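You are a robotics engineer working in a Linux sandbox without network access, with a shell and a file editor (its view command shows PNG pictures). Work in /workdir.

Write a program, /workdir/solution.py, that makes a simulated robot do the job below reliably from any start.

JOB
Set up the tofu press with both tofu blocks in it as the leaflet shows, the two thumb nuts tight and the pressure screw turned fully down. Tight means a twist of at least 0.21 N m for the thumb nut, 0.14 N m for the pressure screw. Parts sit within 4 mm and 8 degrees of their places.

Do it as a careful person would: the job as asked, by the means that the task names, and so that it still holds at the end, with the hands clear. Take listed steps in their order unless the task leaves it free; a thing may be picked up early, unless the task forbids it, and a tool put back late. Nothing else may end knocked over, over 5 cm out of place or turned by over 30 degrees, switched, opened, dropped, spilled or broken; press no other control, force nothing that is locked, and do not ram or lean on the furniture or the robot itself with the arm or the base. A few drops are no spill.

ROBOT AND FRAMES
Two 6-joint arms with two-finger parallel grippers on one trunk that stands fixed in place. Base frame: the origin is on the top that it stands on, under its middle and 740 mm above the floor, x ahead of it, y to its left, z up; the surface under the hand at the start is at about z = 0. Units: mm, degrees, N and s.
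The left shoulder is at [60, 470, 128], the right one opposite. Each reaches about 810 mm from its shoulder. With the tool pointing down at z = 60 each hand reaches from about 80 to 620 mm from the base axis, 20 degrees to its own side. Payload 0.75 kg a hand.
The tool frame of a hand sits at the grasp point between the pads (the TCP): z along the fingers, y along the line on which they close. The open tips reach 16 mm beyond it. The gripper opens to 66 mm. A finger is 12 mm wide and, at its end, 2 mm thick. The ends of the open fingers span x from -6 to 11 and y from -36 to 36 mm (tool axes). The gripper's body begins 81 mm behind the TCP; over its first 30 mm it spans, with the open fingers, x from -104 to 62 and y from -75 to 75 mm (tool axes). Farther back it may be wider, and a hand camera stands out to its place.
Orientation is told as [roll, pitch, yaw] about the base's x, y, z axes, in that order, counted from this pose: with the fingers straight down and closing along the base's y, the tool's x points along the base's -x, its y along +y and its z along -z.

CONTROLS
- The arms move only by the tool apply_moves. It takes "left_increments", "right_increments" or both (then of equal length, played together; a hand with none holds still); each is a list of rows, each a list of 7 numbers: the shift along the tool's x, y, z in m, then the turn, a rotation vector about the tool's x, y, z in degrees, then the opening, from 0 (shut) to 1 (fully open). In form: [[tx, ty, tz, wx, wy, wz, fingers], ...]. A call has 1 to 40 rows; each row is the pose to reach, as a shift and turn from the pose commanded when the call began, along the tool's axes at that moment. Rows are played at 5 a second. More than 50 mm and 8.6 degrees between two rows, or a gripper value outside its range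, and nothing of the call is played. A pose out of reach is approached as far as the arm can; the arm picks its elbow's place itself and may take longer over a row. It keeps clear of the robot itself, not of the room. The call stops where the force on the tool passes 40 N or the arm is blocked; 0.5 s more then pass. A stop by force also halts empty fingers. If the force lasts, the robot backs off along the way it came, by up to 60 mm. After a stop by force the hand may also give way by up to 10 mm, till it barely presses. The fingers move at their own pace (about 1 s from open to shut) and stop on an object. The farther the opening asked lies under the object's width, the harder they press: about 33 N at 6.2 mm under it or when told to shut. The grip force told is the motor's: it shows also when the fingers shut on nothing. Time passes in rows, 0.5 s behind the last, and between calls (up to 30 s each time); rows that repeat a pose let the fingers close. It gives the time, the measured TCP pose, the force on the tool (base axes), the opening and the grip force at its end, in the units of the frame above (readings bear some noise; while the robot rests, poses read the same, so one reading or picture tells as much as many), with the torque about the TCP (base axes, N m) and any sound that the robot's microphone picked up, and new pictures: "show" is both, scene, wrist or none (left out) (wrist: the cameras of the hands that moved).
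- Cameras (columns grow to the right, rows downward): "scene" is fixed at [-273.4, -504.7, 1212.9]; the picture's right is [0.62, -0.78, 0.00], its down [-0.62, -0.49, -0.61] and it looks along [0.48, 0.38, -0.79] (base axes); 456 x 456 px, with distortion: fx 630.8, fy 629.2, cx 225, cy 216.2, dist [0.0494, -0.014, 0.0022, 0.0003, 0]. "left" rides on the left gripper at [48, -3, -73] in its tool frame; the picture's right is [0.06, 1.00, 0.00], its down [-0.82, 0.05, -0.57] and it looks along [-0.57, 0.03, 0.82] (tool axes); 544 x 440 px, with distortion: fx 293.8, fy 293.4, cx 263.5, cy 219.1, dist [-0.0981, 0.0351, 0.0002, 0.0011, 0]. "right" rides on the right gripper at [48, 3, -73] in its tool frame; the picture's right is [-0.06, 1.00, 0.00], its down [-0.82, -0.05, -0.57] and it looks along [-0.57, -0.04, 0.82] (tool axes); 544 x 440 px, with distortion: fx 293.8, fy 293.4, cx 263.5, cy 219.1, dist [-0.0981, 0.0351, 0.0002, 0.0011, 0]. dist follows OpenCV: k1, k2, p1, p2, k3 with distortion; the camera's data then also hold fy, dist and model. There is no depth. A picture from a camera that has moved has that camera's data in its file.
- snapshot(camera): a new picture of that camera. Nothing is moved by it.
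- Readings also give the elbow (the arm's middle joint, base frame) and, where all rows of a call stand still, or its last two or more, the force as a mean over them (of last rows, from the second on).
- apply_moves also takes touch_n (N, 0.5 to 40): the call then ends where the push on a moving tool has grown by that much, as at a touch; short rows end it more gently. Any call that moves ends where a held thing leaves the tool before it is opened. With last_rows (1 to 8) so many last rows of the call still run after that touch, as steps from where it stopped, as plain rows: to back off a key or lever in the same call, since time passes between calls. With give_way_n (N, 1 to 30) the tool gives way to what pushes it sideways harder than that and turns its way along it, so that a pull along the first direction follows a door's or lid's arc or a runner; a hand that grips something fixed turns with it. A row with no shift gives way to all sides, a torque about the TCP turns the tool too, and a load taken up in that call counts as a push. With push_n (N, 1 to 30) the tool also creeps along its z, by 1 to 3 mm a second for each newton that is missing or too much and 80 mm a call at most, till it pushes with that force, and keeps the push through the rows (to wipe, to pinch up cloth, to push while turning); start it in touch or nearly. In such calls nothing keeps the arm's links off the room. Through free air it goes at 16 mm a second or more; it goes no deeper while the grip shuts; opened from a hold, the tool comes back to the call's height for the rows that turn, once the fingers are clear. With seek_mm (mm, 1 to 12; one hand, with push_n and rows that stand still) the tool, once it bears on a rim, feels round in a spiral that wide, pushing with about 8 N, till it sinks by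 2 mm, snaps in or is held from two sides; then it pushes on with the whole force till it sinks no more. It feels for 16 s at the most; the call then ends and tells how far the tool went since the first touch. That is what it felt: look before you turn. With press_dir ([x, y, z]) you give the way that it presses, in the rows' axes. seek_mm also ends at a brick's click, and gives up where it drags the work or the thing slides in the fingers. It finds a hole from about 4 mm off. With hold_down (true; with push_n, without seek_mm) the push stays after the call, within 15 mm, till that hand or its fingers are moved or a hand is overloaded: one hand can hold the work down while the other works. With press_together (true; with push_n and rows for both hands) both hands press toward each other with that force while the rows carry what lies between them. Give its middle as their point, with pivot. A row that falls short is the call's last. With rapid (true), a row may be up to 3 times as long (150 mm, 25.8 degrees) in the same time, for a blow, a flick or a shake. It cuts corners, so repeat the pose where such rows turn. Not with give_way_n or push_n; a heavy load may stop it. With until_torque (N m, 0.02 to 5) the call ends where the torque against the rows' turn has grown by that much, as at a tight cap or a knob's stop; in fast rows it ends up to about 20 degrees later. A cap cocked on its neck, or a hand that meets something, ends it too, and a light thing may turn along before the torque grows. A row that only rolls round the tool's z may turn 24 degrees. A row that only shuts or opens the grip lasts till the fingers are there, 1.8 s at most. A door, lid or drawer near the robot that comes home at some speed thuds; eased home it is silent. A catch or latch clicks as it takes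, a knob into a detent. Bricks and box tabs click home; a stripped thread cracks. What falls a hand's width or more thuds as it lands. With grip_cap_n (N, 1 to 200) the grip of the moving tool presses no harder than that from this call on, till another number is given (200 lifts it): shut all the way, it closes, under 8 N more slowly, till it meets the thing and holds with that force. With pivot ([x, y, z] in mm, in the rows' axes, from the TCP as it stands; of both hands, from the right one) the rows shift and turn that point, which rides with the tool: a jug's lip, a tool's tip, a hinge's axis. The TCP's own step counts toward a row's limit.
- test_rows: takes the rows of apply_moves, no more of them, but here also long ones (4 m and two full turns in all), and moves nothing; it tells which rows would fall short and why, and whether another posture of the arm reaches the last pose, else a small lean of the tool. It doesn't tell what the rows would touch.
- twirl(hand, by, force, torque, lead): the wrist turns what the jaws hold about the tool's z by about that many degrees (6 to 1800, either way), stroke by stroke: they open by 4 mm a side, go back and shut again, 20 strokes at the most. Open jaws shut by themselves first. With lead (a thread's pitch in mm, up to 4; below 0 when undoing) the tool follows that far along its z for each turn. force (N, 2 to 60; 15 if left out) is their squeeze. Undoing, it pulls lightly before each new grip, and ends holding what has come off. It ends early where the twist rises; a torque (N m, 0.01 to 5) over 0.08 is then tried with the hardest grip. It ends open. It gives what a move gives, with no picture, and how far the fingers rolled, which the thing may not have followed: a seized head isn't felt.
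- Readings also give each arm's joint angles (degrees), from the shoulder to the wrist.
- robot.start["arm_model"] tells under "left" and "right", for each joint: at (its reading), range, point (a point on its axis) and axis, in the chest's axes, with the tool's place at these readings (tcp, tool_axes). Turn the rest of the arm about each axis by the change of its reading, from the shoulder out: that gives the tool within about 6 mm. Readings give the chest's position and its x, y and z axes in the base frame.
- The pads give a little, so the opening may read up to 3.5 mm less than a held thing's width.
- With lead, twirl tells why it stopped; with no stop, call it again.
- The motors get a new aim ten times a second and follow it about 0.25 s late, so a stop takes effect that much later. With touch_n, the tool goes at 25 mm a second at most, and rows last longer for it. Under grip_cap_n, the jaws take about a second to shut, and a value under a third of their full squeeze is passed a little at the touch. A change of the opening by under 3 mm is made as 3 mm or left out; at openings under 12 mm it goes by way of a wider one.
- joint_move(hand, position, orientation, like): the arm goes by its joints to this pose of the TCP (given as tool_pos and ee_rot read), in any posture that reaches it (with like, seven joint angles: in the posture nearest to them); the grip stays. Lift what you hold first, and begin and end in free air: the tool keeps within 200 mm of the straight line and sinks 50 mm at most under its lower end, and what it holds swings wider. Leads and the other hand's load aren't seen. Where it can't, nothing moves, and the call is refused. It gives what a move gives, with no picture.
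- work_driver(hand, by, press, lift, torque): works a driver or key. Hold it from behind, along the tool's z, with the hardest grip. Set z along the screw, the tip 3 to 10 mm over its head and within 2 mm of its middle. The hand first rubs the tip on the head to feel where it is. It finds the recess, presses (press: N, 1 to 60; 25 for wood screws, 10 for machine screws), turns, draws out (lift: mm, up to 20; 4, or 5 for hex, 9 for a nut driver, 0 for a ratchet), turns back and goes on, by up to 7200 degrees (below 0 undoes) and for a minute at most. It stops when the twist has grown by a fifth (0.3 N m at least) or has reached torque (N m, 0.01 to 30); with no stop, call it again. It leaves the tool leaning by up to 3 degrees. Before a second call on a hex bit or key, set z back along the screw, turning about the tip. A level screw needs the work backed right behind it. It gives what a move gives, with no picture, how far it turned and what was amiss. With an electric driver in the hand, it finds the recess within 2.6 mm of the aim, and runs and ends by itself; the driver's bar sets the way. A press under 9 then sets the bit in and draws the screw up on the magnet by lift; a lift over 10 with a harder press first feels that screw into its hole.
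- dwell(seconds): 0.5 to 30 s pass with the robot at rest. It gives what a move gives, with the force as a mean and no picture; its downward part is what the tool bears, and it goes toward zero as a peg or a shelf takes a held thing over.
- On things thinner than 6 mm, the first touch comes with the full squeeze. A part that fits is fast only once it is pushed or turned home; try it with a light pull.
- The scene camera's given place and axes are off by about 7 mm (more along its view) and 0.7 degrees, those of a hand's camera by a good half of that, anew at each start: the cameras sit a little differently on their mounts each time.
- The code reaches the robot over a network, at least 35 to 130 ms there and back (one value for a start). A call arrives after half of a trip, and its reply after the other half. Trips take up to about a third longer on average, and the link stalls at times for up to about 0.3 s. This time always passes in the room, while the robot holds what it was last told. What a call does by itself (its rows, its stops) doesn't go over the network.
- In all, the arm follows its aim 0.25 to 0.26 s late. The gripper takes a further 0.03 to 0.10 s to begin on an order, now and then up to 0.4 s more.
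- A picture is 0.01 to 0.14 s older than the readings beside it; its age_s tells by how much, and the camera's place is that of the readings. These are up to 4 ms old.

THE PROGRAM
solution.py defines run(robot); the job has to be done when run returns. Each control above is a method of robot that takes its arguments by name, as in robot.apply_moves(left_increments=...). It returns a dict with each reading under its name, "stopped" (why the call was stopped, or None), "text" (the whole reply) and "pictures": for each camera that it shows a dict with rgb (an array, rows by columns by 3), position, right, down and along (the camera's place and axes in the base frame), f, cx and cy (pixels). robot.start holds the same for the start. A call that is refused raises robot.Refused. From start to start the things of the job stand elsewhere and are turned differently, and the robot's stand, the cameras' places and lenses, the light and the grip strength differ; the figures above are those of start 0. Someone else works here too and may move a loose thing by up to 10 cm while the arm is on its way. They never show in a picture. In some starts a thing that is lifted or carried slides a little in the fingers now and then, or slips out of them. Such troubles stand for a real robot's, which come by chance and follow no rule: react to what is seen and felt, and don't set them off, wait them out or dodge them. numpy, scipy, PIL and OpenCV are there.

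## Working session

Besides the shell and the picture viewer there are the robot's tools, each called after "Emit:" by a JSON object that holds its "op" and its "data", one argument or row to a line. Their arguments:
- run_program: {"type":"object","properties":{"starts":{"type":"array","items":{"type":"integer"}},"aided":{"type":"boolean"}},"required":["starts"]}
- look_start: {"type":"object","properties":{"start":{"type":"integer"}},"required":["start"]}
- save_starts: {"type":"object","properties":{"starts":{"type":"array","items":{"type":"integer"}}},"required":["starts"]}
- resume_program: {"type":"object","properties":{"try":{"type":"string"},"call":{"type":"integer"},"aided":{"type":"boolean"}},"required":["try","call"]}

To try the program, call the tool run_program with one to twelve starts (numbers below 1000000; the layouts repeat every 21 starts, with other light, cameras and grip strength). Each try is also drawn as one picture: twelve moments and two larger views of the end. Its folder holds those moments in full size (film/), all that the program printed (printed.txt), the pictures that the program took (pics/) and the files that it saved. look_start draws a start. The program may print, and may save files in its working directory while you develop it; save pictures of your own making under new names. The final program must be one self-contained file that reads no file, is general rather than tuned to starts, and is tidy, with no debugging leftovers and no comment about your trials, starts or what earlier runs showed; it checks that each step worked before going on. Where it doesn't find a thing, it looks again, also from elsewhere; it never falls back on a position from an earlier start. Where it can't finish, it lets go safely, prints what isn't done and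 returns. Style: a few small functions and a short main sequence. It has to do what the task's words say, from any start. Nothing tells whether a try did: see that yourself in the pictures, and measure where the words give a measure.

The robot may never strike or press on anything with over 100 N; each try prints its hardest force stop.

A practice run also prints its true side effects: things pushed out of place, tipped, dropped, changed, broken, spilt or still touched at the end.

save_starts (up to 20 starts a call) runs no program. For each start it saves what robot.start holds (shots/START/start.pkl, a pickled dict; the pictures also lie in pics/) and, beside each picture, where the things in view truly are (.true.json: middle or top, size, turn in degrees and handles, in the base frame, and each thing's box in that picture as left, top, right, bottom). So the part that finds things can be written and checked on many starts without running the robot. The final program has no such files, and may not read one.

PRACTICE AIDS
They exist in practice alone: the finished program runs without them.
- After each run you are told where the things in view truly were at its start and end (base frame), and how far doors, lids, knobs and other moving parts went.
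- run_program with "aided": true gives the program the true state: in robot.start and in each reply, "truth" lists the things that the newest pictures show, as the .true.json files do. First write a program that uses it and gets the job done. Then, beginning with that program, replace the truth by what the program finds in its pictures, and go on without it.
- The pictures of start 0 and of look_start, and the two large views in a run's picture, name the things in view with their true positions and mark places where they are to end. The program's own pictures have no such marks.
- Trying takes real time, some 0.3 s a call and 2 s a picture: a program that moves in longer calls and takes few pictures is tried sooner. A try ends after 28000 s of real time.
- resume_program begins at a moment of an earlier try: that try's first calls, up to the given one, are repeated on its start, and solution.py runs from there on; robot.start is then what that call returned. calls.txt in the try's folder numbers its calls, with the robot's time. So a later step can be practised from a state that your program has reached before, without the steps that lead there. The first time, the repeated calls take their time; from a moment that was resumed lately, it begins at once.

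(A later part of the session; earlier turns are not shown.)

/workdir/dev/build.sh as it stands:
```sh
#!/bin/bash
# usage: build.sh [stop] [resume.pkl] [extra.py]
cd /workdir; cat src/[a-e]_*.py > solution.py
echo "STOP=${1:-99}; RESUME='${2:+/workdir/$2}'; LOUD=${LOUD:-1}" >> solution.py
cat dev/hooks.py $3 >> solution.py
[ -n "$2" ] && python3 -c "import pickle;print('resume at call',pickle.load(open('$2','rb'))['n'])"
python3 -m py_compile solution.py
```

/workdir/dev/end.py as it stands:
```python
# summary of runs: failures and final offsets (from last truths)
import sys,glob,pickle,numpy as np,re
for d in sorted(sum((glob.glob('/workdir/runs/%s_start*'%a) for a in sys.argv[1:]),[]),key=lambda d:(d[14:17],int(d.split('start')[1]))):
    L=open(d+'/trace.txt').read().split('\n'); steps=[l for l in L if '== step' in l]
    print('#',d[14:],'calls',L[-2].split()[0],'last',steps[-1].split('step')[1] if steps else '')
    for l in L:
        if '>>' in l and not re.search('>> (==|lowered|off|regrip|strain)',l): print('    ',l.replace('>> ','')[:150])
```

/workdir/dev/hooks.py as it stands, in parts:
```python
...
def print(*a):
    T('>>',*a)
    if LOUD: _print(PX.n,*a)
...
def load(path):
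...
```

Emit:
{"op": "run_program", "data": {
  "starts": [20,200,201,202,203,205,206,207,213,214,216,219]
}}

```text
start 20: the program ran to its end; ended at 1310 s after 931 calls; force stops 0; side effects: none; picture: runs/056_start20/film.png
truly, at the start (base frame, mm): tofu press base middle [300.0, 27.0, 71.0], turned 106.0 degrees; drip pan middle [271.0, 310.0, 14.0], turned -90.0 degrees; tofu mold middle [374.0, 310.0, 35.0], turned -90.0 degrees; tofu block middle [455.0, 339.0, 24.0], turned 23.0 degrees; tofu block middle [469.0, 265.0, 24.0], turned -90.0 degrees; pressing plate middle [256.0, -295.0, 19.0], turned -93.0 degrees; cross bar middle [326.0, -299.0, 12.0], turned -93.0 degrees; nylon washer middle [428.0, -235.0, 15.0], turned -93.0 degrees; nylon washer middle [424.0, -294.0, 15.0], turned -93.0 degrees; thumb nut middle [237.0, -200.0, 12.0], turned 33.0 degrees; thumb nut middle [236.0, -395.0, 12.0], turned 126.0 degrees; pressure screw middle [386.0, -393.0, 24.0], turned -52.0 degrees; beige prep tray middle [359.0, -301.0, 15.0], turned -93.0 degrees; blue prep tray middle [366.0, 300.0, 6.0], turned -90.0 degrees; tofu press leaflet middle [636.0, 0.0, 133.0], turned -90.0 degrees; napkin middle [322.0, 514.0, 17.0], its own corners [[263.0, 577.0, 1.0], [244.0, 437.0, 1.0], [401.0, 448.0, 1.0], [384.0, 594.0, 1.0]], 25% lying open
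truly, at the end (base frame, mm): tofu press base middle [234.0, -16.0, 71.0], turned 171.0 degrees; drip pan middle [234.0, -17.0, 32.0], turned -10.0 degrees; tofu mold middle [234.0, -16.0, 57.0], turned -10.0 degrees; tofu block middle [258.0, -20.0, 54.0], turned -10.0 degrees; tofu block middle [207.0, -12.0, 54.0], turned -10.0 degrees; pressing plate middle [234.0, -15.0, 89.0], turned -10.0 degrees; cross bar middle [234.0, -15.0, 120.0], turned 170.0 degrees; thumb nut middle [325.0, -31.0, 140.0], turned 43.0 degrees; thumb nut middle [144.0, -1.0, 140.0], turned -179.0 degrees; pressure screw middle [234.0, -15.0, 133.0], turned -141.0 degrees; napkin middle [322.0, 514.0, 17.0], its own corners [[263.0, 577.0, 1.0], [244.0, 437.0, 1.0], [401.0, 448.0, 1.0], [384.0, 594.0, 1.0]], 25% lying open; blue prep tray middle [366.0, 300.0, 6.0], turned -90.0 degrees; beige prep tray middle [359.0, -301.0, 15.0], turned -93.0 degrees; chopstick cup middle [336.0, 798.0, 50.0], turned -90.0 degrees
The thumb nut is down and has borne 0.36 N m.
second nut: the right arm was stopped: stopped in row 25 (right hand): the held thing left the tool; the commanded pose is now the measured one
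The thumb nut is down and has borne 0.34 N m.
The pressure screw is down and has borne 0.73 N m.
The tofu press is set up.

start 200: the program ran to its end; ended at 1334 s after 885 calls; force stops 0; side effects: none; picture: runs/056_start200/film.png
truly, at the start (base frame, mm): tofu press base middle [341.0, -15.0, 71.0], turned -40.0 degrees; drip pan middle [262.0, 309.0, 14.0], turned -94.0 degrees; tofu mold middle [364.0, 301.0, 35.0], turned -94.0 degrees; tofu block middle [481.0, 349.0, 24.0], turned 179.0 degrees; tofu block middle [456.0, 249.0, 24.0], turned -94.0 degrees; pressing plate middle [263.0, -300.0, 19.0], turned -90.0 degrees; cross bar middle [343.0, -293.0, 12.0], turned -88.0 degrees; nylon washer middle [431.0, -230.0, 15.0], turned -90.0 degrees; nylon washer middle [431.0, -290.0, 15.0], turned -90.0 degrees; thumb nut middle [230.0, -392.0, 12.0], turned -138.0 degrees; thumb nut middle [494.0, -400.0, 12.0], turned -51.0 degrees; pressure screw middle [404.0, -358.0, 33.0], turned -124.0 degrees; beige prep tray middle [366.0, -300.0, 15.0], turned -90.0 degrees; tofu press leaflet middle [643.0, -32.0, 133.0], turned -89.0 degrees; blue prep tray middle [355.0, 292.0, 6.0], turned -94.0 degrees
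truly, at the end (base frame, mm): tofu press base middle [230.0, -33.0, 71.0], turned -9.0 degrees; drip pan middle [230.0, -33.0, 32.0], turned -9.0 degrees; tofu mold middle [229.0, -34.0, 57.0], turned -9.0 degrees; tofu block middle [255.0, -37.0, 54.0], turned 171.0 degrees; tofu block middle [204.0, -29.0, 54.0], turned -9.0 degrees; pressing plate middle [229.0, -35.0, 89.0], turned -9.0 degrees; cross bar middle [230.0, -34.0, 120.0], turned 171.0 degrees; thumb nut middle [139.0, -19.0, 140.0], turned -90.0 degrees; thumb nut middle [321.0, -48.0, 140.0], turned 9.0 degrees; pressure screw middle [230.0, -34.0, 133.0], turned -104.0 degrees; napkin middle [322.0, 514.0, 17.0], its own corners [[263.0, 577.0, 1.0], [244.0, 437.0, 1.0], [401.0, 448.0, 1.0], [384.0, 594.0, 1.0]], 25% lying open; blue prep tray middle [355.0, 292.0, 6.0], turned -94.0 degrees; beige prep tray middle [366.0, -300.0, 15.0], turned -90.0 degrees; chopstick cup middle [336.0, 798.0, 50.0], turned -90.0 degrees
second tofu block: the left arm was stopped: stopped in row 5 (left hand): the held thing left the tool; the commanded pose is now the measured one
The thumb nut is down and has borne 0.34 N m.
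The thumb nut is down and has borne 0.36 N m.
The pressure screw is down and has borne 0.67 N m.
The tofu press is set up.

start 201: the program ran to its end; ended at 1313 s after 927 calls; force stops 0; side effects: none; picture: runs/056_start201/film.png
truly, at the start (base frame, mm): tofu press base middle [315.0, 93.0, 71.0], turned -58.0 degrees; drip pan middle [261.0, 399.0, 14.0], turned -89.0 degrees; tofu mold middle [364.0, 401.0, 35.0], turned -89.0 degrees; tofu block middle [471.0, 412.0, 24.0], turned -53.0 degrees; tofu block middle [395.0, 306.0, 24.0], turned -87.0 degrees; pressing plate middle [259.0, -215.0, 19.0], turned -89.0 degrees; cross bar middle [329.0, -214.0, 12.0], turned -89.0 degrees; nylon washer middle [426.0, -143.0, 15.0], turned -89.0 degrees; nylon washer middle [426.0, -203.0, 15.0], turned -89.0 degrees; thumb nut middle [482.0, -166.0, 12.0], turned -27.0 degrees; thumb nut middle [484.0, -241.0, 12.0], turned -36.0 degrees; pressure screw middle [483.0, -95.0, 24.0], turned 172.0 degrees; beige prep tray middle [362.0, -214.0, 15.0], turned -89.0 degrees; blue prep tray middle [356.0, 391.0, 6.0], turned -89.0 degrees; tofu press leaflet middle [641.0, 139.0, 133.0], turned -90.0 degrees; napkin middle [322.0, 614.0, 17.0], its own corners [[263.0, 677.0, 1.0], [244.0, 537.0, 1.0], [401.0, 548.0, 1.0], [384.0, 694.0, 1.0]], 25% lying open
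truly, at the end (base frame, mm): tofu press base middle [234.0, -26.0, 71.0], turned -7.0 degrees; drip pan middle [233.0, -27.0, 32.0], turned 173.0 degrees; tofu mold middle [233.0, -26.0, 57.0], turned -7.0 degrees; tofu block middle [258.0, -29.0, 54.0], turned 173.0 degrees; tofu block middle [208.0, -22.0, 54.0], turned -7.0 degrees; pressing plate middle [234.0, -26.0, 89.0], turned -7.0 degrees; cross bar middle [234.0, -26.0, 120.0], turned 173.0 degrees; nylon washer middle [325.0, -38.0, 130.0], turned -13.0 degrees; thumb nut middle [325.0, -37.0, 140.0], turned -51.0 degrees; thumb nut middle [142.0, -15.0, 140.0], turned -156.0 degrees; pressure screw middle [234.0, -26.0, 133.0], turned -76.0 degrees; blue prep tray middle [356.0, 391.0, 6.0], turned -89.0 degrees; napkin middle [322.0, 614.0, 17.0], its own corners [[263.0, 677.0, 1.0], [244.0, 537.0, 1.0], [401.0, 548.0, 1.0], [384.0, 694.0, 1.0]], 25% lying open; beige prep tray middle [363.0, -224.0, 15.0], turned -88.0 degrees
pressing plate: the pressing plate is no longer there
The thumb nut is down and has borne 0.39 N m.
The thumb nut is down and has borne 0.34 N m.
The pressure screw is down and has borne 0.46 N m.
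The tofu press is set up.

start 202: the program ran to its end; ended at 1454 s after 970 calls; force stops 0; side effects: none; picture: runs/056_start202/film.png
truly, at the start (base frame, mm): tofu press base middle [251.0, -7.0, 71.0], turned 46.0 degrees; drip pan middle [200.0, 284.0, 14.0], turned -91.0 degrees; tofu mold middle [303.0, 283.0, 35.0], turned -91.0 degrees; tofu block middle [398.0, 326.0, 24.0], turned -91.0 degrees; tofu block middle [408.0, 247.0, 24.0], turned 50.0 degrees; pressing plate middle [213.0, -300.0, 19.0], turned -90.0 degrees; cross bar middle [283.0, -300.0, 12.0], turned -90.0 degrees; nylon washer middle [381.0, -230.0, 15.0], turned -90.0 degrees; nylon washer middle [381.0, -290.0, 15.0], turned -90.0 degrees; thumb nut middle [430.0, -211.0, 12.0], turned 94.0 degrees; thumb nut middle [433.0, -383.0, 12.0], turned 66.0 degrees; pressure screw middle [113.0, -168.0, 20.0], turned 159.0 degrees; beige prep tray middle [316.0, -300.0, 15.0], turned -90.0 degrees; blue prep tray middle [295.0, 273.0, 6.0], turned -91.0 degrees; tofu press leaflet middle [586.0, 0.0, 133.0], turned -90.0 degrees
truly, at the end (base frame, mm): tofu press base middle [311.0, -78.0, 71.0], turned 23.0 degrees; drip pan middle [310.0, -78.0, 32.0], turned 23.0 degrees; tofu mold middle [311.0, -77.0, 57.0], turned 24.0 degrees; tofu block middle [287.0, -88.0, 54.0], turned 24.0 degrees; tofu block middle [335.0, -67.0, 54.0], turned 24.0 degrees; pressing plate middle [311.0, -77.0, 89.0], turned 24.0 degrees; cross bar middle [312.0, -77.0, 120.0], turned -157.0 degrees; nylon washer middle [227.0, -113.0, 130.0], turned -1.0 degrees; nylon washer middle [395.0, -42.0, 130.0], turned 22.0 degrees; thumb nut middle [396.0, -42.0, 140.0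], turned 133.0 degrees; thumb nut middle [226.0, -114.0, 140.0], turned 177.0 degrees; pressure screw middle [74.0, -115.0, 29.0], turned 148.0 degrees; napkin middle [272.0, 514.0, 17.0], its own corners [[213.0, 577.0, 1.0], [194.0, 437.0, 1.0], [351.0, 448.0, 1.0], [334.0, 594.0, 1.0]], 25% lying open; blue prep tray middle [295.0, 273.0, 6.0], turned -91.0 degrees; beige prep tray middle [317.0, -302.0, 15.0], turned -90.0 degrees; bamboo peg middle [197.0, 775.0, 52.0], turned -90.0 degrees
drip pan: the drip pan is no longer there
The thumb nut is down and has borne 0.35 N m.
The thumb nut is down and has borne 0.34 N m.
pressure screw: the right arm was stopped: stopped in row 6 (right hand): the held thing left the tool; the commanded pose is now the measured one
pressure screw: the fingers could not get round the pressure screw
pressure screw: the base is not where it was
pressure screw: the fingers could not get round the pressure screw
pressure screw: the base is not where it was
pressure screw: the base is nowhere to be seen
pressure screw: the base is nowhere to be seen
pressure screw: the base is nowhere to be seen
pressure screw: the base is nowhere to be seen
Not done: pressure screw

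start 203: the program ran to its end; ended at 1149 s after 830 calls; force stops 0; side effects: none; picture: runs/056_start203/film.png
truly, at the start (base frame, mm): tofu press base middle [311.0, 70.0, 71.0], turned 7.0 degrees; drip pan middle [263.0, 312.0, 14.0], turned -92.0 degrees; tofu mold middle [366.0, 308.0, 35.0], turned -92.0 degrees; tofu block middle [462.0, 350.0, 24.0], turned -92.0 degrees; tofu block middle [466.0, 226.0, 24.0], turned 82.0 degrees; pressing plate middle [255.0, -336.0, 19.0], turned -104.0 degrees; cross bar middle [325.0, -300.0, 12.0], turned -87.0 degrees; nylon washer middle [419.0, -225.0, 15.0], turned -87.0 degrees; nylon washer middle [422.0, -285.0, 15.0], turned -87.0 degrees; thumb nut middle [375.0, -302.0, 12.0], turned 105.0 degrees; thumb nut middle [475.0, -282.0, 12.0], turned -87.0 degrees; pressure screw middle [271.0, -232.0, 18.0], turned -49.0 degrees; beige prep tray middle [357.0, -298.0, 15.0], turned -87.0 degrees; blue prep tray middle [357.0, 299.0, 6.0], turned -92.0 degrees; tofu press leaflet middle [640.0, -7.0, 133.0], turned -91.0 degrees
truly, at the end (base frame, mm): tofu press base middle [232.0, -27.0, 71.0], turned -5.0 degrees; drip pan middle [232.0, -28.0, 32.0], turned -5.0 degrees; tofu mold middle [232.0, -26.0, 57.0], turned -5.0 degrees; tofu block middle [206.0, -23.0, 54.0], turned -5.0 degrees; tofu block middle [257.0, -28.0, 54.0], turned -5.0 degrees; pressing plate middle [232.0, -26.0, 89.0], turned -4.0 degrees; cross bar middle [233.0, -27.0, 120.0], turned 176.0 degrees; nylon washer middle [325.0, -34.0, 130.0], turned -5.0 degrees; nylon washer middle [141.0, -20.0, 130.0], turned -15.0 degrees; thumb nut middle [324.0, -35.0, 140.0], turned 161.0 degrees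; thumb nut middle [141.0, -20.0, 140.0], turned 28.0 degrees; pressure screw middle [233.0, -27.0, 133.0], turned -90.0 degrees; napkin middle [322.0, 514.0, 17.0], its own corners [[263.0, 577.0, 1.0], [244.0, 437.0, 1.0], [401.0, 448.0, 1.0], [384.0, 594.0, 1.0]], 25% lying open; blue prep tray middle [357.0, 299.0, 6.0], turned -92.0 degrees; beige prep tray middle [357.0, -298.0, 15.0], turned -87.0 degrees
The thumb nut is down and has borne 0.38 N m.
The thumb nut is down and has borne 0.37 N m.
The pressure screw is down and has borne 0.78 N m.
The tofu press is set up.

start 205: the program ran to its end; ended at 1218 s after 857 calls; force stops 0; side effects: none; picture: runs/056_start205/film.png
truly, at the start (base frame, mm): tofu press base middle [324.0, 73.0, 71.0], turned -172.0 degrees; drip pan middle [264.0, 332.0, 14.0], turned -91.0 degrees; tofu mold middle [367.0, 330.0, 35.0], turned -91.0 degrees; tofu block middle [462.0, 373.0, 24.0], turned -91.0 degrees; tofu block middle [461.0, 283.0, 24.0], turned -91.0 degrees; pressing plate middle [263.0, -250.0, 19.0], turned -90.0 degrees; cross bar middle [333.0, -250.0, 12.0], turned -90.0 degrees; nylon washer middle [431.0, -180.0, 15.0], turned -90.0 degrees; nylon washer middle [431.0, -240.0, 15.0], turned -90.0 degrees; thumb nut middle [484.0, -180.0, 12.0], turned -90.0 degrees; thumb nut middle [236.0, -153.0, 12.0], turned -98.0 degrees; pressure screw middle [457.0, -379.0, 24.0], turned -96.0 degrees; beige prep tray middle [366.0, -250.0, 15.0], turned -90.0 degrees; blue prep tray middle [358.0, 320.0, 6.0], turned -91.0 degrees; tofu press leaflet middle [642.0, 64.0, 133.0], turned -89.0 degrees
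truly, at the end (base frame, mm): tofu press base middle [243.0, -19.0, 71.0], turned 173.0 degrees; drip pan middle [242.0, -19.0, 32.0], turned -7.0 degrees; tofu mold middle [244.0, -19.0, 57.0], turned -7.0 degrees; tofu block middle [270.0, -23.0, 54.0], turned 173.0 degrees; tofu block middle [218.0, -16.0, 54.0], turned -7.0 degrees; pressing plate middle [244.0, -19.0, 89.0], turned -7.0 degrees; cross bar middle [242.0, -18.0, 120.0], turned 173.0 degrees; thumb nut middle [334.0, -29.0, 140.0], turned -162.0 degrees; thumb nut middle [152.0, -8.0, 140.0], turned -41.0 degrees; pressure screw middle [242.0, -18.0, 133.0], turned -66.0 degrees; napkin middle [322.0, 564.0, 17.0], its own corners [[263.0, 627.0, 1.0], [244.0, 487.0, 1.0], [401.0, 498.0, 1.0], [384.0, 644.0, 1.0]], 25% lying open; blue prep tray middle [358.0, 320.0, 6.0], turned -91.0 degrees; beige prep tray middle [366.0, -250.0, 15.0], turned -90.0 degrees
The thumb nut is down and has borne 0.36 N m.
The thumb nut is down and has borne 0.37 N m.
The pressure screw is down and has borne 0.77 N m.
The tofu press is set up.

start 206: the program ran to its end; ended at 1285 s after 860 calls; force stops 0; side effects: none; picture: runs/056_start206/film.png
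truly, at the start (base frame, mm): tofu press base middle [349.0, 15.0, 71.0], turned -136.0 degrees; drip pan middle [252.0, 301.0, 14.0], turned -88.0 degrees; tofu mold middle [355.0, 305.0, 35.0], turned -88.0 degrees; tofu block middle [452.0, 315.0, 24.0], turned 168.0 degrees; tofu block middle [446.0, 227.0, 24.0], turned -28.0 degrees; pressing plate middle [261.0, -291.0, 19.0], turned -92.0 degrees; cross bar middle [331.0, -293.0, 12.0], turned -92.0 degrees; nylon washer middle [431.0, -227.0, 15.0], turned -92.0 degrees; nylon washer middle [429.0, -287.0, 15.0], turned -92.0 degrees; thumb nut middle [490.0, -206.0, 12.0], turned -11.0 degrees; thumb nut middle [482.0, -289.0, 12.0], turned -92.0 degrees; pressure screw middle [495.0, -349.0, 24.0], turned -20.0 degrees; blue prep tray middle [348.0, 295.0, 6.0], turned -88.0 degrees; beige prep tray middle [364.0, -294.0, 15.0], turned -92.0 degrees; tofu press leaflet middle [636.0, 0.0, 133.0], turned -90.0 degrees
truly, at the end (base frame, mm): tofu press base middle [240.0, -33.0, 71.0], turned 173.0 degrees; drip pan middle [241.0, -34.0, 32.0], turned -7.0 degrees; tofu mold middle [241.0, -33.0, 57.0], turned -6.0 degrees; tofu block middle [266.0, -34.0, 54.0], turned -6.0 degrees; tofu block middle [216.0, -29.0, 54.0], turned -6.0 degrees; pressing plate middle [241.0, -33.0, 89.0], turned -7.0 degrees; cross bar middle [241.0, -33.0, 120.0], turned 173.0 degrees; thumb nut middle [149.0, -22.0, 140.0], turned -43.0 degrees; thumb nut middle [332.0, -44.0, 140.0], turned 28.0 degrees; pressure screw middle [241.0, -33.0, 133.0], turned -142.0 degrees; napkin middle [322.0, 514.0, 17.0], its own corners [[263.0, 577.0, 1.0], [244.0, 437.0, 1.0], [401.0, 448.0, 1.0], [384.0, 594.0, 1.0]],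 25% lying open; blue prep tray middle [348.0, 295.0, 6.0], turned -88.0 degrees; beige prep tray middle [364.0, -294.0, 15.0], turned -92.0 degrees
The thumb nut is down and has borne 0.37 N m.
The thumb nut is down and has borne 0.41 N m.
pressure screw: the pressure screw is no longer there
The pressure screw is down and has borne 0.54 N m.
The tofu press is set up.

start 207: the program ran to its end; ended at 1259 s after 899 calls; force stops 0; side effects: none; picture: runs/056_start207/film.png
truly, at the start (base frame, mm): tofu press base middle [295.0, 59.0, 71.0], turned 158.0 degrees; drip pan middle [247.0, 314.0, 14.0], turned -90.0 degrees; tofu mold middle [350.0, 314.0, 35.0], turned -90.0 degrees; tofu block middle [448.0, 309.0, 24.0], turned 80.0 degrees; tofu block middle [440.0, 234.0, 24.0], turned -87.0 degrees; pressing plate middle [258.0, -300.0, 19.0], turned -92.0 degrees; cross bar middle [328.0, -303.0, 12.0], turned -92.0 degrees; nylon washer middle [428.0, -237.0, 15.0], turned -92.0 degrees; nylon washer middle [426.0, -296.0, 15.0], turned -92.0 degrees; thumb nut middle [379.0, -206.0, 12.0], turned -17.0 degrees; thumb nut middle [495.0, -395.0, 12.0], turned -29.0 degrees; pressure screw middle [473.0, -316.0, 24.0], turned -122.0 degrees; beige prep tray middle [361.0, -304.0, 15.0], turned -92.0 degrees; blue prep tray middle [342.0, 304.0, 6.0], turned -90.0 degrees; tofu press leaflet middle [642.0, 17.0, 133.0], turned -89.0 degrees; napkin middle [322.0, 514.0, 17.0], its own corners [[263.0, 577.0, 1.0], [244.0, 437.0, 1.0], [401.0, 448.0, 1.0], [384.0, 594.0, 1.0]], 25% lying open
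truly, at the end (base frame, mm): tofu press base middle [239.0, -24.0, 71.0], turned 172.0 degrees; drip pan middle [239.0, -24.0, 32.0], turned -8.0 degrees; tofu mold middle [239.0, -24.0, 57.0], turned -8.0 degrees; tofu block middle [265.0, -27.0, 54.0], turned -8.0 degrees; tofu block middle [214.0, -21.0, 54.0], turned -8.0 degrees; pressing plate middle [239.0, -24.0, 89.0], turned -8.0 degrees; cross bar middle [239.0, -23.0, 120.0], turned 172.0 degrees; thumb nut middle [330.0, -37.0, 140.0], turned -4.0 degrees; thumb nut middle [148.0, -11.0, 140.0], turned 23.0 degrees; pressure screw middle [239.0, -23.0, 133.0], turned -100.0 degrees; napkin middle [322.0, 514.0, 17.0], its own corners [[263.0, 577.0, 1.0], [244.0, 437.0, 1.0], [401.0, 448.0, 1.0], [384.0, 594.0, 1.0]], 25% lying open; blue prep tray middle [342.0, 304.0, 6.0], turned -90.0 degrees; beige prep tray middle [360.0, -304.0, 15.0], turned -92.0 degrees; bamboo peg middle [247.0, 775.0, 52.0], turned -90.0 degrees; bamboo peg middle [203.0, 775.0, 52.0], turned -90.0 degrees; bamboo peg middle [159.0, 775.0, 52.0], turned -90.0 degrees
pressing plate: the right arm was stopped: stopped in row 5 (right hand): the held thing left the tool; the commanded pose is now the measured one
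The thumb nut is down and has borne 0.36 N m.
The thumb nut is down and has borne 0.36 N m.
The pressure screw is down and has borne 0.47 N m.
The tofu press is set up.

start 213: the program ran to its end; ended at 1245 s after 858 calls; force stops 0; side effects: none; picture: runs/056_start213/film.png
truly, at the start (base frame, mm): tofu press base middle [328.0, 19.0, 71.0], turned 115.0 degrees; drip pan middle [268.0, 310.0, 14.0], turned 89.0 degrees; tofu mold middle [374.0, 310.0, 35.0], turned -90.0 degrees; tofu block middle [469.0, 355.0, 24.0], turned -90.0 degrees; tofu block middle [438.0, 216.0, 24.0], turned -90.0 degrees; pressing plate middle [258.0, -286.0, 19.0], turned -93.0 degrees; cross bar middle [327.0, -290.0, 12.0], turned -93.0 degrees; nylon washer middle [429.0, -225.0, 15.0], turned -93.0 degrees; nylon washer middle [426.0, -285.0, 15.0], turned -93.0 degrees; thumb nut middle [497.0, -213.0, 12.0], turned 131.0 degrees; thumb nut middle [483.0, -382.0, 12.0], turned -6.0 degrees; pressure screw middle [517.0, -275.0, 20.0], turned -176.0 degrees; blue prep tray middle [366.0, 300.0, 6.0], turned -90.0 degrees; beige prep tray middle [360.0, -291.0, 15.0], turned -93.0 degrees; tofu press leaflet middle [648.0, -23.0, 133.0], turned -90.0 degrees; napkin middle [322.0, 514.0, 17.0], its own corners [[263.0, 577.0, 1.0], [244.0, 437.0, 1.0], [401.0, 448.0, 1.0], [384.0, 594.0, 1.0]], 25% lying open
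truly, at the end (base frame, mm): tofu press base middle [245.0, -22.0, 71.0], turned 170.0 degrees; drip pan middle [245.0, -23.0, 32.0], turned 170.0 degrees; tofu mold middle [245.0, -23.0, 57.0], turned -10.0 degrees; tofu block middle [218.0, -18.0, 54.0], turned -10.0 degrees; tofu block middle [269.0, -25.0, 54.0], turned 170.0 degrees; pressing plate middle [244.0, -23.0, 89.0], turned -10.0 degrees; cross bar middle [245.0, -23.0, 120.0], turned 170.0 degrees; nylon washer middle [336.0, -38.0, 130.0], turned -17.0 degrees; nylon washer middle [155.0, -7.0, 130.0], turned -32.0 degrees; thumb nut middle [335.0, -38.0, 140.0], turned 39.0 degrees; thumb nut middle [154.0, -7.0, 140.0], turned 47.0 degrees; pressure screw middle [245.0, -23.0, 133.0], turned -125.0 degrees; napkin middle [322.0, 514.0, 17.0], its own corners [[263.0, 577.0, 1.0], [244.0, 437.0, 1.0], [401.0, 448.0, 1.0], [384.0, 594.0, 1.0]], 25% lying open; blue prep tray middle [366.0, 300.0, 6.0], turned -90.0 degrees; beige prep tray middle [362.0, -291.0, 15.0], turned -93.0 degrees
The thumb nut is down and has borne 0.34 N m.
The thumb nut is down and has borne 0.36 N m.
The pressure screw is down and has borne 0.48 N m.
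The tofu press is set up.

start 214: the program ran to its end; ended at 1216 s after 857 calls; force stops 0; side effects: none; picture: runs/056_start214/film.png
truly, at the start (base frame, mm): tofu press base middle [324.0, 9.0, 71.0], turned -61.0 degrees; drip pan middle [221.0, 310.0, 14.0], turned -90.0 degrees; tofu mold middle [324.0, 310.0, 35.0], turned -90.0 degrees; tofu block middle [419.0, 355.0, 24.0], turned -90.0 degrees; tofu block middle [418.0, 226.0, 24.0], turned -28.0 degrees; pressing plate middle [213.0, -300.0, 19.0], turned -90.0 degrees; cross bar middle [283.0, -300.0, 12.0], turned -90.0 degrees; nylon washer middle [381.0, -230.0, 15.0], turned -90.0 degrees; nylon washer middle [381.0, -290.0, 15.0], turned -90.0 degrees; thumb nut middle [341.0, -397.0, 12.0], turned 35.0 degrees; thumb nut middle [433.0, -253.0, 12.0], turned -44.0 degrees; pressure screw middle [437.0, -357.0, 24.0], turned 73.0 degrees; tofu press leaflet middle [587.0, 45.0, 133.0], turned -90.0 degrees; blue prep tray middle [316.0, 300.0, 6.0], turned -90.0 degrees; beige prep tray middle [316.0, -300.0, 15.0], turned -90.0 degrees
truly, at the end (base frame, mm): tofu press base middle [232.0, -22.0, 71.0], turned -8.0 degrees; drip pan middle [231.0, -23.0, 32.0], turned -8.0 degrees; tofu mold middle [232.0, -22.0, 57.0], turned -8.0 degrees; tofu block middle [257.0, -24.0, 54.0], turned 173.0 degrees; tofu block middle [206.0, -19.0, 54.0], turned -8.0 degrees; pressing plate middle [231.0, -22.0, 89.0], turned -8.0 degrees; cross bar middle [232.0, -22.0, 120.0], turned 173.0 degrees; thumb nut middle [141.0, -10.0, 140.0], turned 91.0 degrees; thumb nut middle [323.0, -34.0, 140.0], turned 40.0 degrees; pressure screw middle [232.0, -22.0, 133.0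], turned -29.0 degrees; napkin middle [272.0, 514.0, 17.0], its own corners [[213.0, 577.0, 1.0], [194.0, 437.0, 1.0], [351.0, 448.0, 1.0], [334.0, 594.0, 1.0]], 25% lying open; blue prep tray middle [316.0, 300.0, 6.0], turned -90.0 degrees; beige prep tray middle [316.0, -300.0, 15.0], turned -90.0 degrees; bamboo peg middle [197.0, 775.0, 52.0], turned -90.0 degrees; bamboo peg middle [153.0, 775.0, 52.0], turned -90.0 degrees; chopstick cup middle [286.0, 798.0, 50.0], turned -90.0 degrees
pressing plate: the pressing plate is no longer there
The thumb nut is down and has borne 0.34 N m.
The thumb nut is down and has borne 0.38 N m.
The pressure screw is down and has borne 0.53 N m.
The tofu press is set up.

start 216: the program ran to its end; ended at 1223 s after 852 calls; force stops 0; side effects: none; picture: runs/056_start216/film.png
truly, at the start (base frame, mm): tofu press base middle [330.0, -4.0, 71.0], turned -20.0 degrees; drip pan middle [271.0, 360.0, 14.0], turned -90.0 degrees; tofu mold middle [374.0, 360.0, 35.0], turned -90.0 degrees; tofu block middle [455.0, 370.0, 24.0], turned 9.0 degrees; tofu block middle [476.0, 277.0, 24.0], turned -105.0 degrees; pressing plate middle [258.0, -254.0, 19.0], turned -88.0 degrees; cross bar middle [328.0, -251.0, 12.0], turned -88.0 degrees; nylon washer middle [422.0, -177.0, 15.0], turned -88.0 degrees; nylon washer middle [425.0, -237.0, 15.0], turned -88.0 degrees; thumb nut middle [475.0, -175.0, 12.0], turned -88.0 degrees; thumb nut middle [469.0, -254.0, 12.0], turned 92.0 degrees; pressure screw middle [563.0, -227.0, 14.0], turned 137.0 degrees; beige prep tray middle [361.0, -250.0, 15.0], turned -88.0 degrees; blue prep tray middle [366.0, 350.0, 6.0], turned -90.0 degrees; tofu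 press leaflet middle [636.0, 62.0, 133.0], turned -90.0 degrees
truly, at the end (base frame, mm): tofu press base middle [242.0, -16.0, 71.0], turned -6.0 degrees; drip pan middle [241.0, -16.0, 32.0], turned -7.0 degrees; tofu mold middle [242.0, -14.0, 57.0], turned -7.0 degrees; tofu block middle [268.0, -18.0, 54.0], turned -7.0 degrees; tofu block middle [216.0, -11.0, 54.0], turned -7.0 degrees; pressing plate middle [243.0, -14.0, 89.0], turned -7.0 degrees; cross bar middle [241.0, -16.0, 120.0], turned 174.0 degrees; nylon washer middle [334.0, -26.0, 130.0], turned -11.0 degrees; nylon washer middle [151.0, -6.0, 130.0], turned -21.0 degrees; thumb nut middle [150.0, -5.0, 140.0], turned -155.0 degrees; thumb nut middle [333.0, -26.0, 140.0], turned 63.0 degrees; pressure screw middle [241.0, -16.0, 133.0], turned 148.0 degrees; blue prep tray middle [366.0, 350.0, 6.0], turned -90.0 degrees; napkin middle [322.0, 564.0, 17.0], its own corners [[263.0, 627.0, 1.0], [244.0, 487.0, 1.0], [401.0, 498.0, 1.0], [384.0, 644.0, 1.0]], 25% lying open; beige prep tray middle [361.0, -250.0, 15.0], turned -88.0 degrees
The thumb nut is down and has borne 0.35 N m.
second nut: the thumb nut is no longer there
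The thumb nut is down and has borne 0.34 N m.
The pressure screw is down and has borne 0.49 N m.
The tofu press is set up.

start 219: the program ran to its end; ended at 1193 s after 838 calls; force stops 0; side effects: none; picture: runs/056_start219/film.png
truly, at the start (base frame, mm): tofu press base middle [309.0, -8.0, 71.0], turned -119.0 degrees; drip pan middle [245.0, 270.0, 14.0], turned -89.0 degrees; tofu mold middle [348.0, 271.0, 35.0], turned -89.0 degrees; tofu block middle [442.0, 336.0, 24.0], turned 55.0 degrees; tofu block middle [401.0, 173.0, 24.0], turned -88.0 degrees; pressing plate middle [261.0, -335.0, 19.0], turned -88.0 degrees; cross bar middle [331.0, -332.0, 12.0], turned -88.0 degrees; nylon washer middle [426.0, -259.0, 15.0], turned -88.0 degrees; nylon washer middle [428.0, -319.0, 15.0], turned -88.0 degrees; thumb nut middle [479.0, -257.0, 12.0], turned -88.0 degrees; thumb nut middle [488.0, -366.0, 12.0], turned 164.0 degrees; pressure screw middle [268.0, -249.0, 18.0], turned -70.0 degrees; blue prep tray middle [340.0, 261.0, 6.0], turned -89.0 degrees; beige prep tray middle [364.0, -331.0, 15.0], turned -88.0 degrees; tofu press leaflet middle [642.0, -1.0, 133.0], turned -91.0 degrees
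truly, at the end (base frame, mm): tofu press base middle [238.0, -27.0, 71.0], turned 173.0 degrees; drip pan middle [238.0, -27.0, 32.0], turned -6.0 degrees; tofu mold middle [239.0, -28.0, 57.0], turned -7.0 degrees; tofu block middle [212.0, -25.0, 54.0], turned 173.0 degrees; tofu block middle [266.0, -31.0, 54.0], turned 173.0 degrees; pressing plate middle [238.0, -29.0, 89.0], turned -7.0 degrees; cross bar middle [238.0, -27.0, 120.0], turned 173.0 degrees; thumb nut middle [329.0, -38.0, 140.0], turned -169.0 degrees; thumb nut middle [146.0, -17.0, 140.0], turned -134.0 degrees; pressure screw middle [238.0, -27.0, 133.0], turned 174.0 degrees; napkin middle [322.0, 514.0, 17.0], its own corners [[263.0, 577.0, 1.0], [244.0, 437.0, 1.0], [401.0, 448.0, 1.0], [384.0, 594.0, 1.0]], 25% lying open; beige prep tray middle [364.0, -331.0, 15.0], turned -88.0 degrees; blue prep tray middle [340.0, 261.0, 6.0], turned -89.0 degrees
The thumb nut is down and has borne 0.34 N m.
The thumb nut is down and has borne 0.34 N m.
The pressure screw is down and has borne 0.88 N m.
The tofu press is set up.
```

View /workdir/runs/056_start202/film.png

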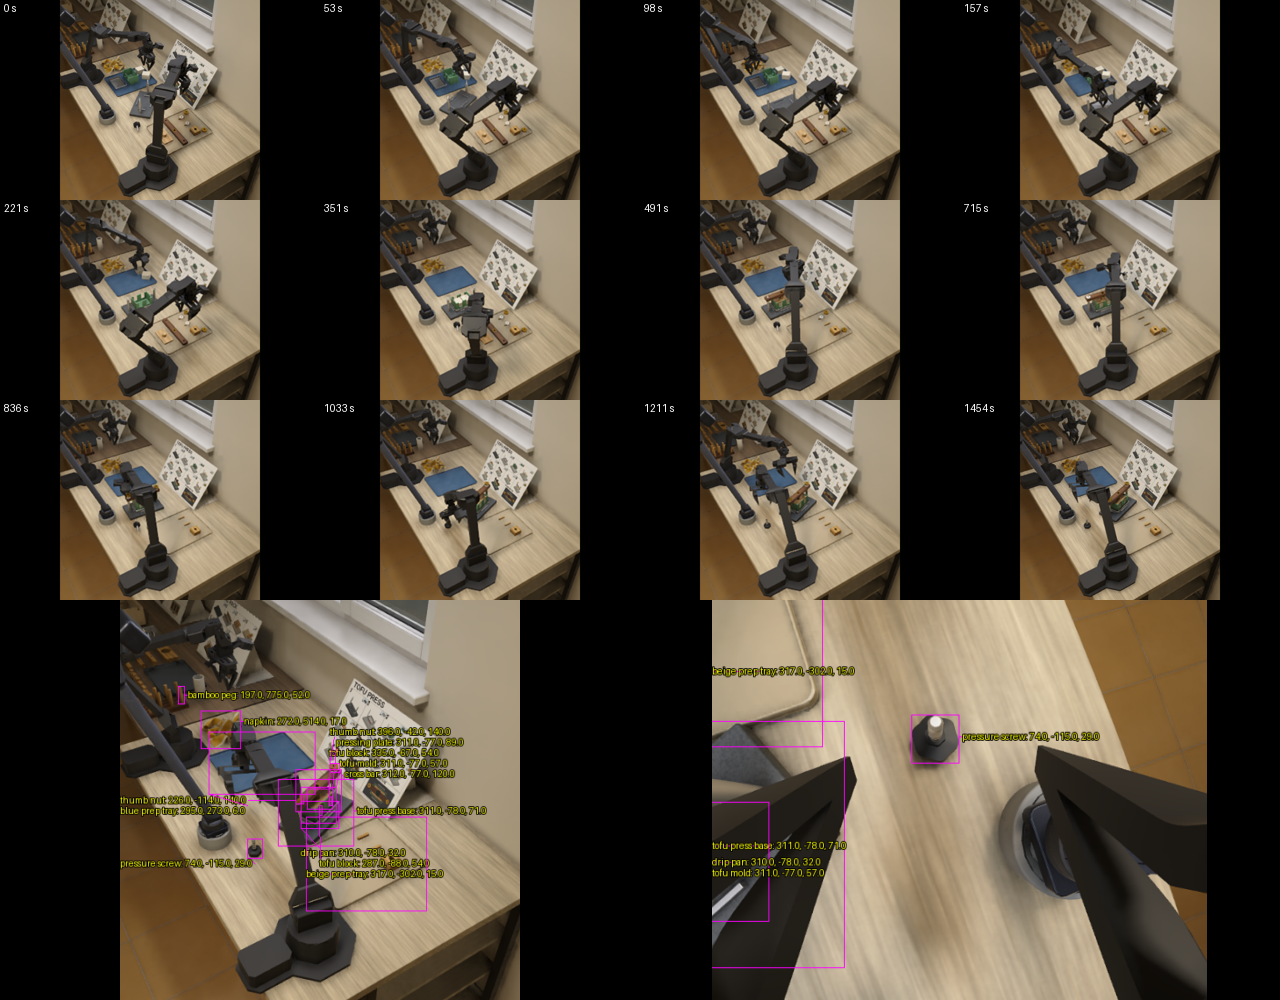

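```bash
cd /workdir; ls runs/056_start202 runs/056_start202/pics | tail -120 | tr '\n' ' '; grep -n snapshot runs/056_start202/calls.txt | tail -75 | awk '{printf "%s ", $1}' | sed 's/[0-9]*://g'
```

```text
863_left.json 863_left.png 865_left.json 865_left.png 867_left.json 867_left.png 869_left.json 869_left.png 872_left.json 872_left.png 874_left.json 874_left.png 876_left.json 876_left.png 878_left.json 878_left.png 880_left.json 880_left.png 882_left.json 882_left.png 884_left.json 884_left.png 891_left.json 891_left.png 893_left.json 893_left.png 895_left.json 895_left.png 897_left.json 897_left.png 899_left.json 899_left.png 901_left.json 901_left.png 903_left.json 903_left.png 905_left.json 905_left.png 907_left.json 907_left.png 909_left.json 909_left.png 911_left.json 911_left.png 913_left.json 913_left.png 915_left.json 915_left.png 918_left.json 918_left.png 920_left.json 920_left.png 922_left.json 922_left.png 924_left.json 924_left.png 926_left.json 926_left.png 928_left.json 928_left.png 930_left.json 930_left.png 932_left.json 932_left.png 939_left.json 939_left.png 941_left.json 941_left.png 943_left.json 943_left.png 945_left.json 945_left.png 947_left.json 947_left.png 949_left.json 949_left.png 951_left.json 951_left.png 953_left.json 953_left.png 955_left.json 955_left.png 957_left.json 957_left.png 959_left.json 959_left.png 961_left.json 961_left.png 964_left.json 964_left.png 966_left.json 966_left.png 968_left.json 968_left.png 970_left.json 970_left.png 972_left.json 972_left.png 974_left.json 974_left.png 976_left.json 976_left.png 978_left.json 978_left.png 985_left.json 985_left.png 987_left.json 987_left.png 989_left.json 989_left.png 991_left.json 991_left.png 993_left.json 993_left.png 995_left.json 995_left.png 997_left.json 997_left.png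 999_left.json 999_left.png 799 801 803 805 807 809 811 813 815 817 819 821 823 825 832 834 836 838 840 842 844 846 848 850 852 854 856 858 860 862 864 866 868 870 872 879 881 883 885 887 889 891 893 895 897 899 901 903 905 907 909 911 913 915 917 924 926 928 930 932 934 936 938 940 942 944 946 948 950 952 954 956 958 960 962 
```

```bash
cd /workdir && LOUD=0 dev/build.sh; python3 - <<'EOF'
import json,glob,numpy as np,re
np.set_printoptions(precision=2,suppress=True)
fs=sorted(glob.glob('/workdir/runs/056_start202/pics/*_right.json'),key=lambda f:int(re.findall(r'(\d+)_right',f)[0]))
for f in fs[-24:]:
    d=json.load(open(f)); print(f.split('/')[-1],np.array(d['position']).round(),np.array(d['along']),np.array(d['right']))
EOF
```

```text
708_right.json [182. -37. 263.] [-0.49  0.25 -0.83] [-0.38 -0.92 -0.06]
726_right.json [177. -42. 265.] [-0.47  0.25 -0.85] [-0.45 -0.89 -0.01]
728_right.json [ 270. -316.  337.] [ 0.53  0.26 -0.81] [-0.51  0.86 -0.06]
730_right.json [ 367. -288.  331.] [ 0.54  0.2  -0.82] [-0.42  0.91 -0.05]
732_right.json [ 170. -303.  336.] [ 0.41  0.43 -0.81] [-0.77  0.64 -0.05]
734_right.json [ 104. -212.  190.] [ 0.16  0.55 -0.82] [-0.97  0.23 -0.04]
737_right.json [  91. -218.  154.] [ 0.27  0.52 -0.81] [-0.91  0.41 -0.04]
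739_right.json [  89. -216.  118.] [ 0.26  0.52 -0.81] [-0.92  0.4  -0.03]
756_right.json [ 193. -104.  302.] [ 0.28  0.51 -0.81] [-0.9   0.42 -0.05]
757_right.json [ 193. -104.  302.] [ 0.28  0.51 -0.81] [-0.9   0.42 -0.05]
759_right.json [  99. -236.  336.] [ 0.19  0.56 -0.81] [-0.96  0.27 -0.05]
761_right.json [  97. -238.  190.] [ 0.17  0.55 -0.82] [-0.97  0.23 -0.05]
765_right.json [ 115. -142.  171.] [-0.08 -0.43 -0.9 ] [ 0.95 -0.3   0.06]
767_right.json [126. -82. 103.] [-0.13 -0.8  -0.58] [ 0.95 -0.27  0.16]
776_right.json [ 194. -104.  303.] [ 0.29  0.5  -0.81] [-0.9   0.43 -0.05]
805_right.json [ 194. -110.  334.] [ 0.28  0.51 -0.81] [-0.9   0.44 -0.03]
807_right.json [ 262. -144.  285.] [ 0.38  0.44 -0.81] [-0.79  0.61 -0.05]
809_right.json [ 367. -134.  290.] [-0.36  0.4  -0.84] [-0.73 -0.68 -0.01]
811_right.json [227. -69. 284.] [ 0.6  -0.09 -0.79] [ 0.12  0.99 -0.02]
813_right.json [  96. -245.  334.] [ 0.18  0.56 -0.81] [-0.97  0.26 -0.04]
815_right.json [  68. -199.  192.] [ 0.09  0.57 -0.82] [-0.99  0.1  -0.04]
819_right.json [  70. -112.  156.] [ 0.11  0.46 -0.88] [-0.99  0.13 -0.06]
821_right.json [ 72. -94. 353.] [ 0.07  0.23 -0.97] [-0.97  0.22 -0.02]
840_right.json [104. -32. 204.] [-0.04 -0.09 -0.99] [-0.96  0.29  0.02]
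```

Emit:
{"op": "run_program", "data": {
  "starts": [202],
  "aided": true
}}

```text
start 202: the program ran to its end; ended at 1274 s after 911 calls; force stops 0; side effects: none; picture: runs/057_start202/film.png
truly, at the start (base frame, mm): tofu press base middle [251.0, -7.0, 71.0], turned 46.0 degrees; drip pan middle [200.0, 284.0, 14.0], turned -91.0 degrees; tofu mold middle [303.0, 283.0, 35.0], turned -91.0 degrees; tofu block middle [398.0, 326.0, 24.0], turned -91.0 degrees; tofu block middle [408.0, 247.0, 24.0], turned 50.0 degrees; pressing plate middle [213.0, -300.0, 19.0], turned -90.0 degrees; cross bar middle [283.0, -300.0, 12.0], turned -90.0 degrees; nylon washer middle [381.0, -230.0, 15.0], turned -90.0 degrees; nylon washer middle [381.0, -290.0, 15.0], turned -90.0 degrees; thumb nut middle [430.0, -211.0, 12.0], turned 94.0 degrees; thumb nut middle [433.0, -383.0, 12.0], turned 66.0 degrees; pressure screw middle [113.0, -168.0, 20.0], turned 159.0 degrees; beige prep tray middle [316.0, -300.0, 15.0], turned -90.0 degrees; blue prep tray middle [295.0, 273.0, 6.0], turned -91.0 degrees; tofu press leaflet middle [586.0, 0.0, 133.0], turned -90.0 degrees
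truly, at the end (base frame, mm): tofu press base middle [238.0, -34.0, 71.0], turned -9.0 degrees; drip pan middle [238.0, -33.0, 32.0], turned -10.0 degrees; tofu mold middle [238.0, -34.0, 57.0], turned -9.0 degrees; tofu block middle [213.0, -30.0, 54.0], turned -9.0 degrees; tofu block middle [264.0, -39.0, 54.0], turned -9.0 degrees; pressing plate middle [237.0, -34.0, 89.0], turned -9.0 degrees; cross bar middle [237.0, -34.0, 120.0], turned 170.0 degrees; thumb nut middle [329.0, -49.0, 140.0], turned 89.0 degrees; thumb nut middle [147.0, -18.0, 140.0], turned 144.0 degrees; pressure screw middle [237.0, -34.0, 133.0], turned 118.0 degrees; napkin middle [272.0, 514.0, 17.0], its own corners [[213.0, 577.0, 1.0], [194.0, 437.0, 1.0], [351.0, 448.0, 1.0], [334.0, 594.0, 1.0]], 25% lying open; beige prep tray middle [316.0, -300.0, 15.0], turned -90.0 degrees; blue prep tray middle [295.0, 273.0, 6.0], turned -91.0 degrees; bamboo peg middle [197.0, 775.0, 52.0], turned -90.0 degrees; bamboo peg middle [153.0, 775.0, 52.0], turned -90.0 degrees; chopstick cup middle [286.0, 798.0, 50.0], turned -90.0 degrees
last step 11 pressure screw calls 911
```

```bash
cd /workdir && python3 dev/end.py 057; python3 - <<'EOF'
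import cv2,numpy as np
ims=[]
for n in (739,756,761,765,767,776,815,819,821):
    i=cv2.imread('/workdir/runs/056_start202/pics/%d_right.png'%n); cv2.putText(i,str(n),(5,25),0,.8,(0,0,255),2); ims.append(cv2.resize(i,None,fx=.8,fy=.8))
cv2.imwrite('/workdir/dev/m1.png',np.vstack([np.hstack(ims[k:k+3]) for k in (0,3,6)]))
EOF
sed -n 700,815p runs/056_start202/calls.txt | awk '{printf "%s:%s:%s ", $1,$2,substr($4,1,2)}'
```

```text
# 057_start202 calls 911 last  11 pressure screw
     193 second tofu block: the left arm was stopped: stopped in row 5 (left hand): the held thing left the tool; the commanded pose is now the measured on
     262 pressing plate: the pressing plate is no longer there
     575 The thumb nut is down and has borne 0.35 N m.
     718 The thumb nut is down and has borne 0.34 N m.
     907 The pressure screw is down and has borne 0.56 N m.
700:990.6:ap 701:990.7:sn 702:991.1:sn 703:994.0:ap 704:994.1:sn 705:999.4:ap 706:999.4:sn 707:1003.5:te 708:1012.4:ap 709:1013.1:ap 710:1013.2:sn 711:1016.9:ap 712:1016.9:sn 713:1025.8:ap 714:1033.2:ap 715:1034.2:ap 716:1036.2:ap 717:1038.2:ap 718:1047.3:ap 719:1048.2:ap 720:1048.4:sn 721:1053.0:ap 722:1057.4:ap 723:1057.4:sn 724:1060.0:ap 725:1060.0:sn 726:1062.9:ap 727:1062.9:sn 728:1065.7:ap 729:1065.8:sn 730:1068.2:ap 731:1068.3:sn 732:1071.0:ap 733:1071.0:sn 734:1074.0:ap 735:1074.1:sn 736:1077.8:ap 737:1077.9:sn 738:1082.3:ap 739:1082.3:sn 740:1085.3:ap 741:1085.4:sn 742:1088.0:ap 743:1088.0:sn 744:1095.2:ap 745:1095.2:sn 746:1102.3:ap 747:1106.6:ap 748:1106.7:sn 749:1109.0:ap 750:1109.1:sn 751:1114.3:ap 752:1114.4:sn 753:1122.1:ap 754:1122.2:sn 755:1127.4:ap 756:1127.5:sn 757:1132.9:ap 758:1132.9:sn 759:1137.0:te 760:1137.1:te 761:1141.2:ap 762:1141.3:sn 763:1144.8:ap 764:1144.8:sn 765:1146.7:ap 766:1147.6:ap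 767:1148.6:ap 768:1149.6:ap 769:1150.6:ap 770:1151.6:ap 771:1152.6:ap 772:1153.5:ap 773:1154.5:ap 774:1155.3:ap 775:1156.3:ap 776:1157.0:ap 777:1157.8:ap 778:1158.8:ap 779:1160.0:ap 780:1160.9:ap 781:1161.8:ap 782:1161.8:sn 783:1163.2:ap 784:1167.4:ap 785:1167.5:sn 786:1170.1:ap 787:1170.2:sn 788:1172.6:ap 789:1172.7:sn 790:1175.4:ap 791:1175.5:sn 792:1177.6:ap 793:1177.7:sn 794:1180.1:ap 795:1180.1:sn 796:1182.8:ap 797:1182.8:sn 798:1185.8:ap 799:1185.9:sn 800:1190.4:ap 801:1190.5:sn 802:1193.4:ap 803:1193.5:sn 804:1196.4:ap 805:1196.5:sn 806:1198.1:ap 807:1198.1:sn 808:1201.1:ap 809:1201.2:sn 810:1204.1:ap 811:1204.1:sn 812:1211.1:ap 813:1211.1:sn 814:1213.8:ap 815:1213.9:sn 
```

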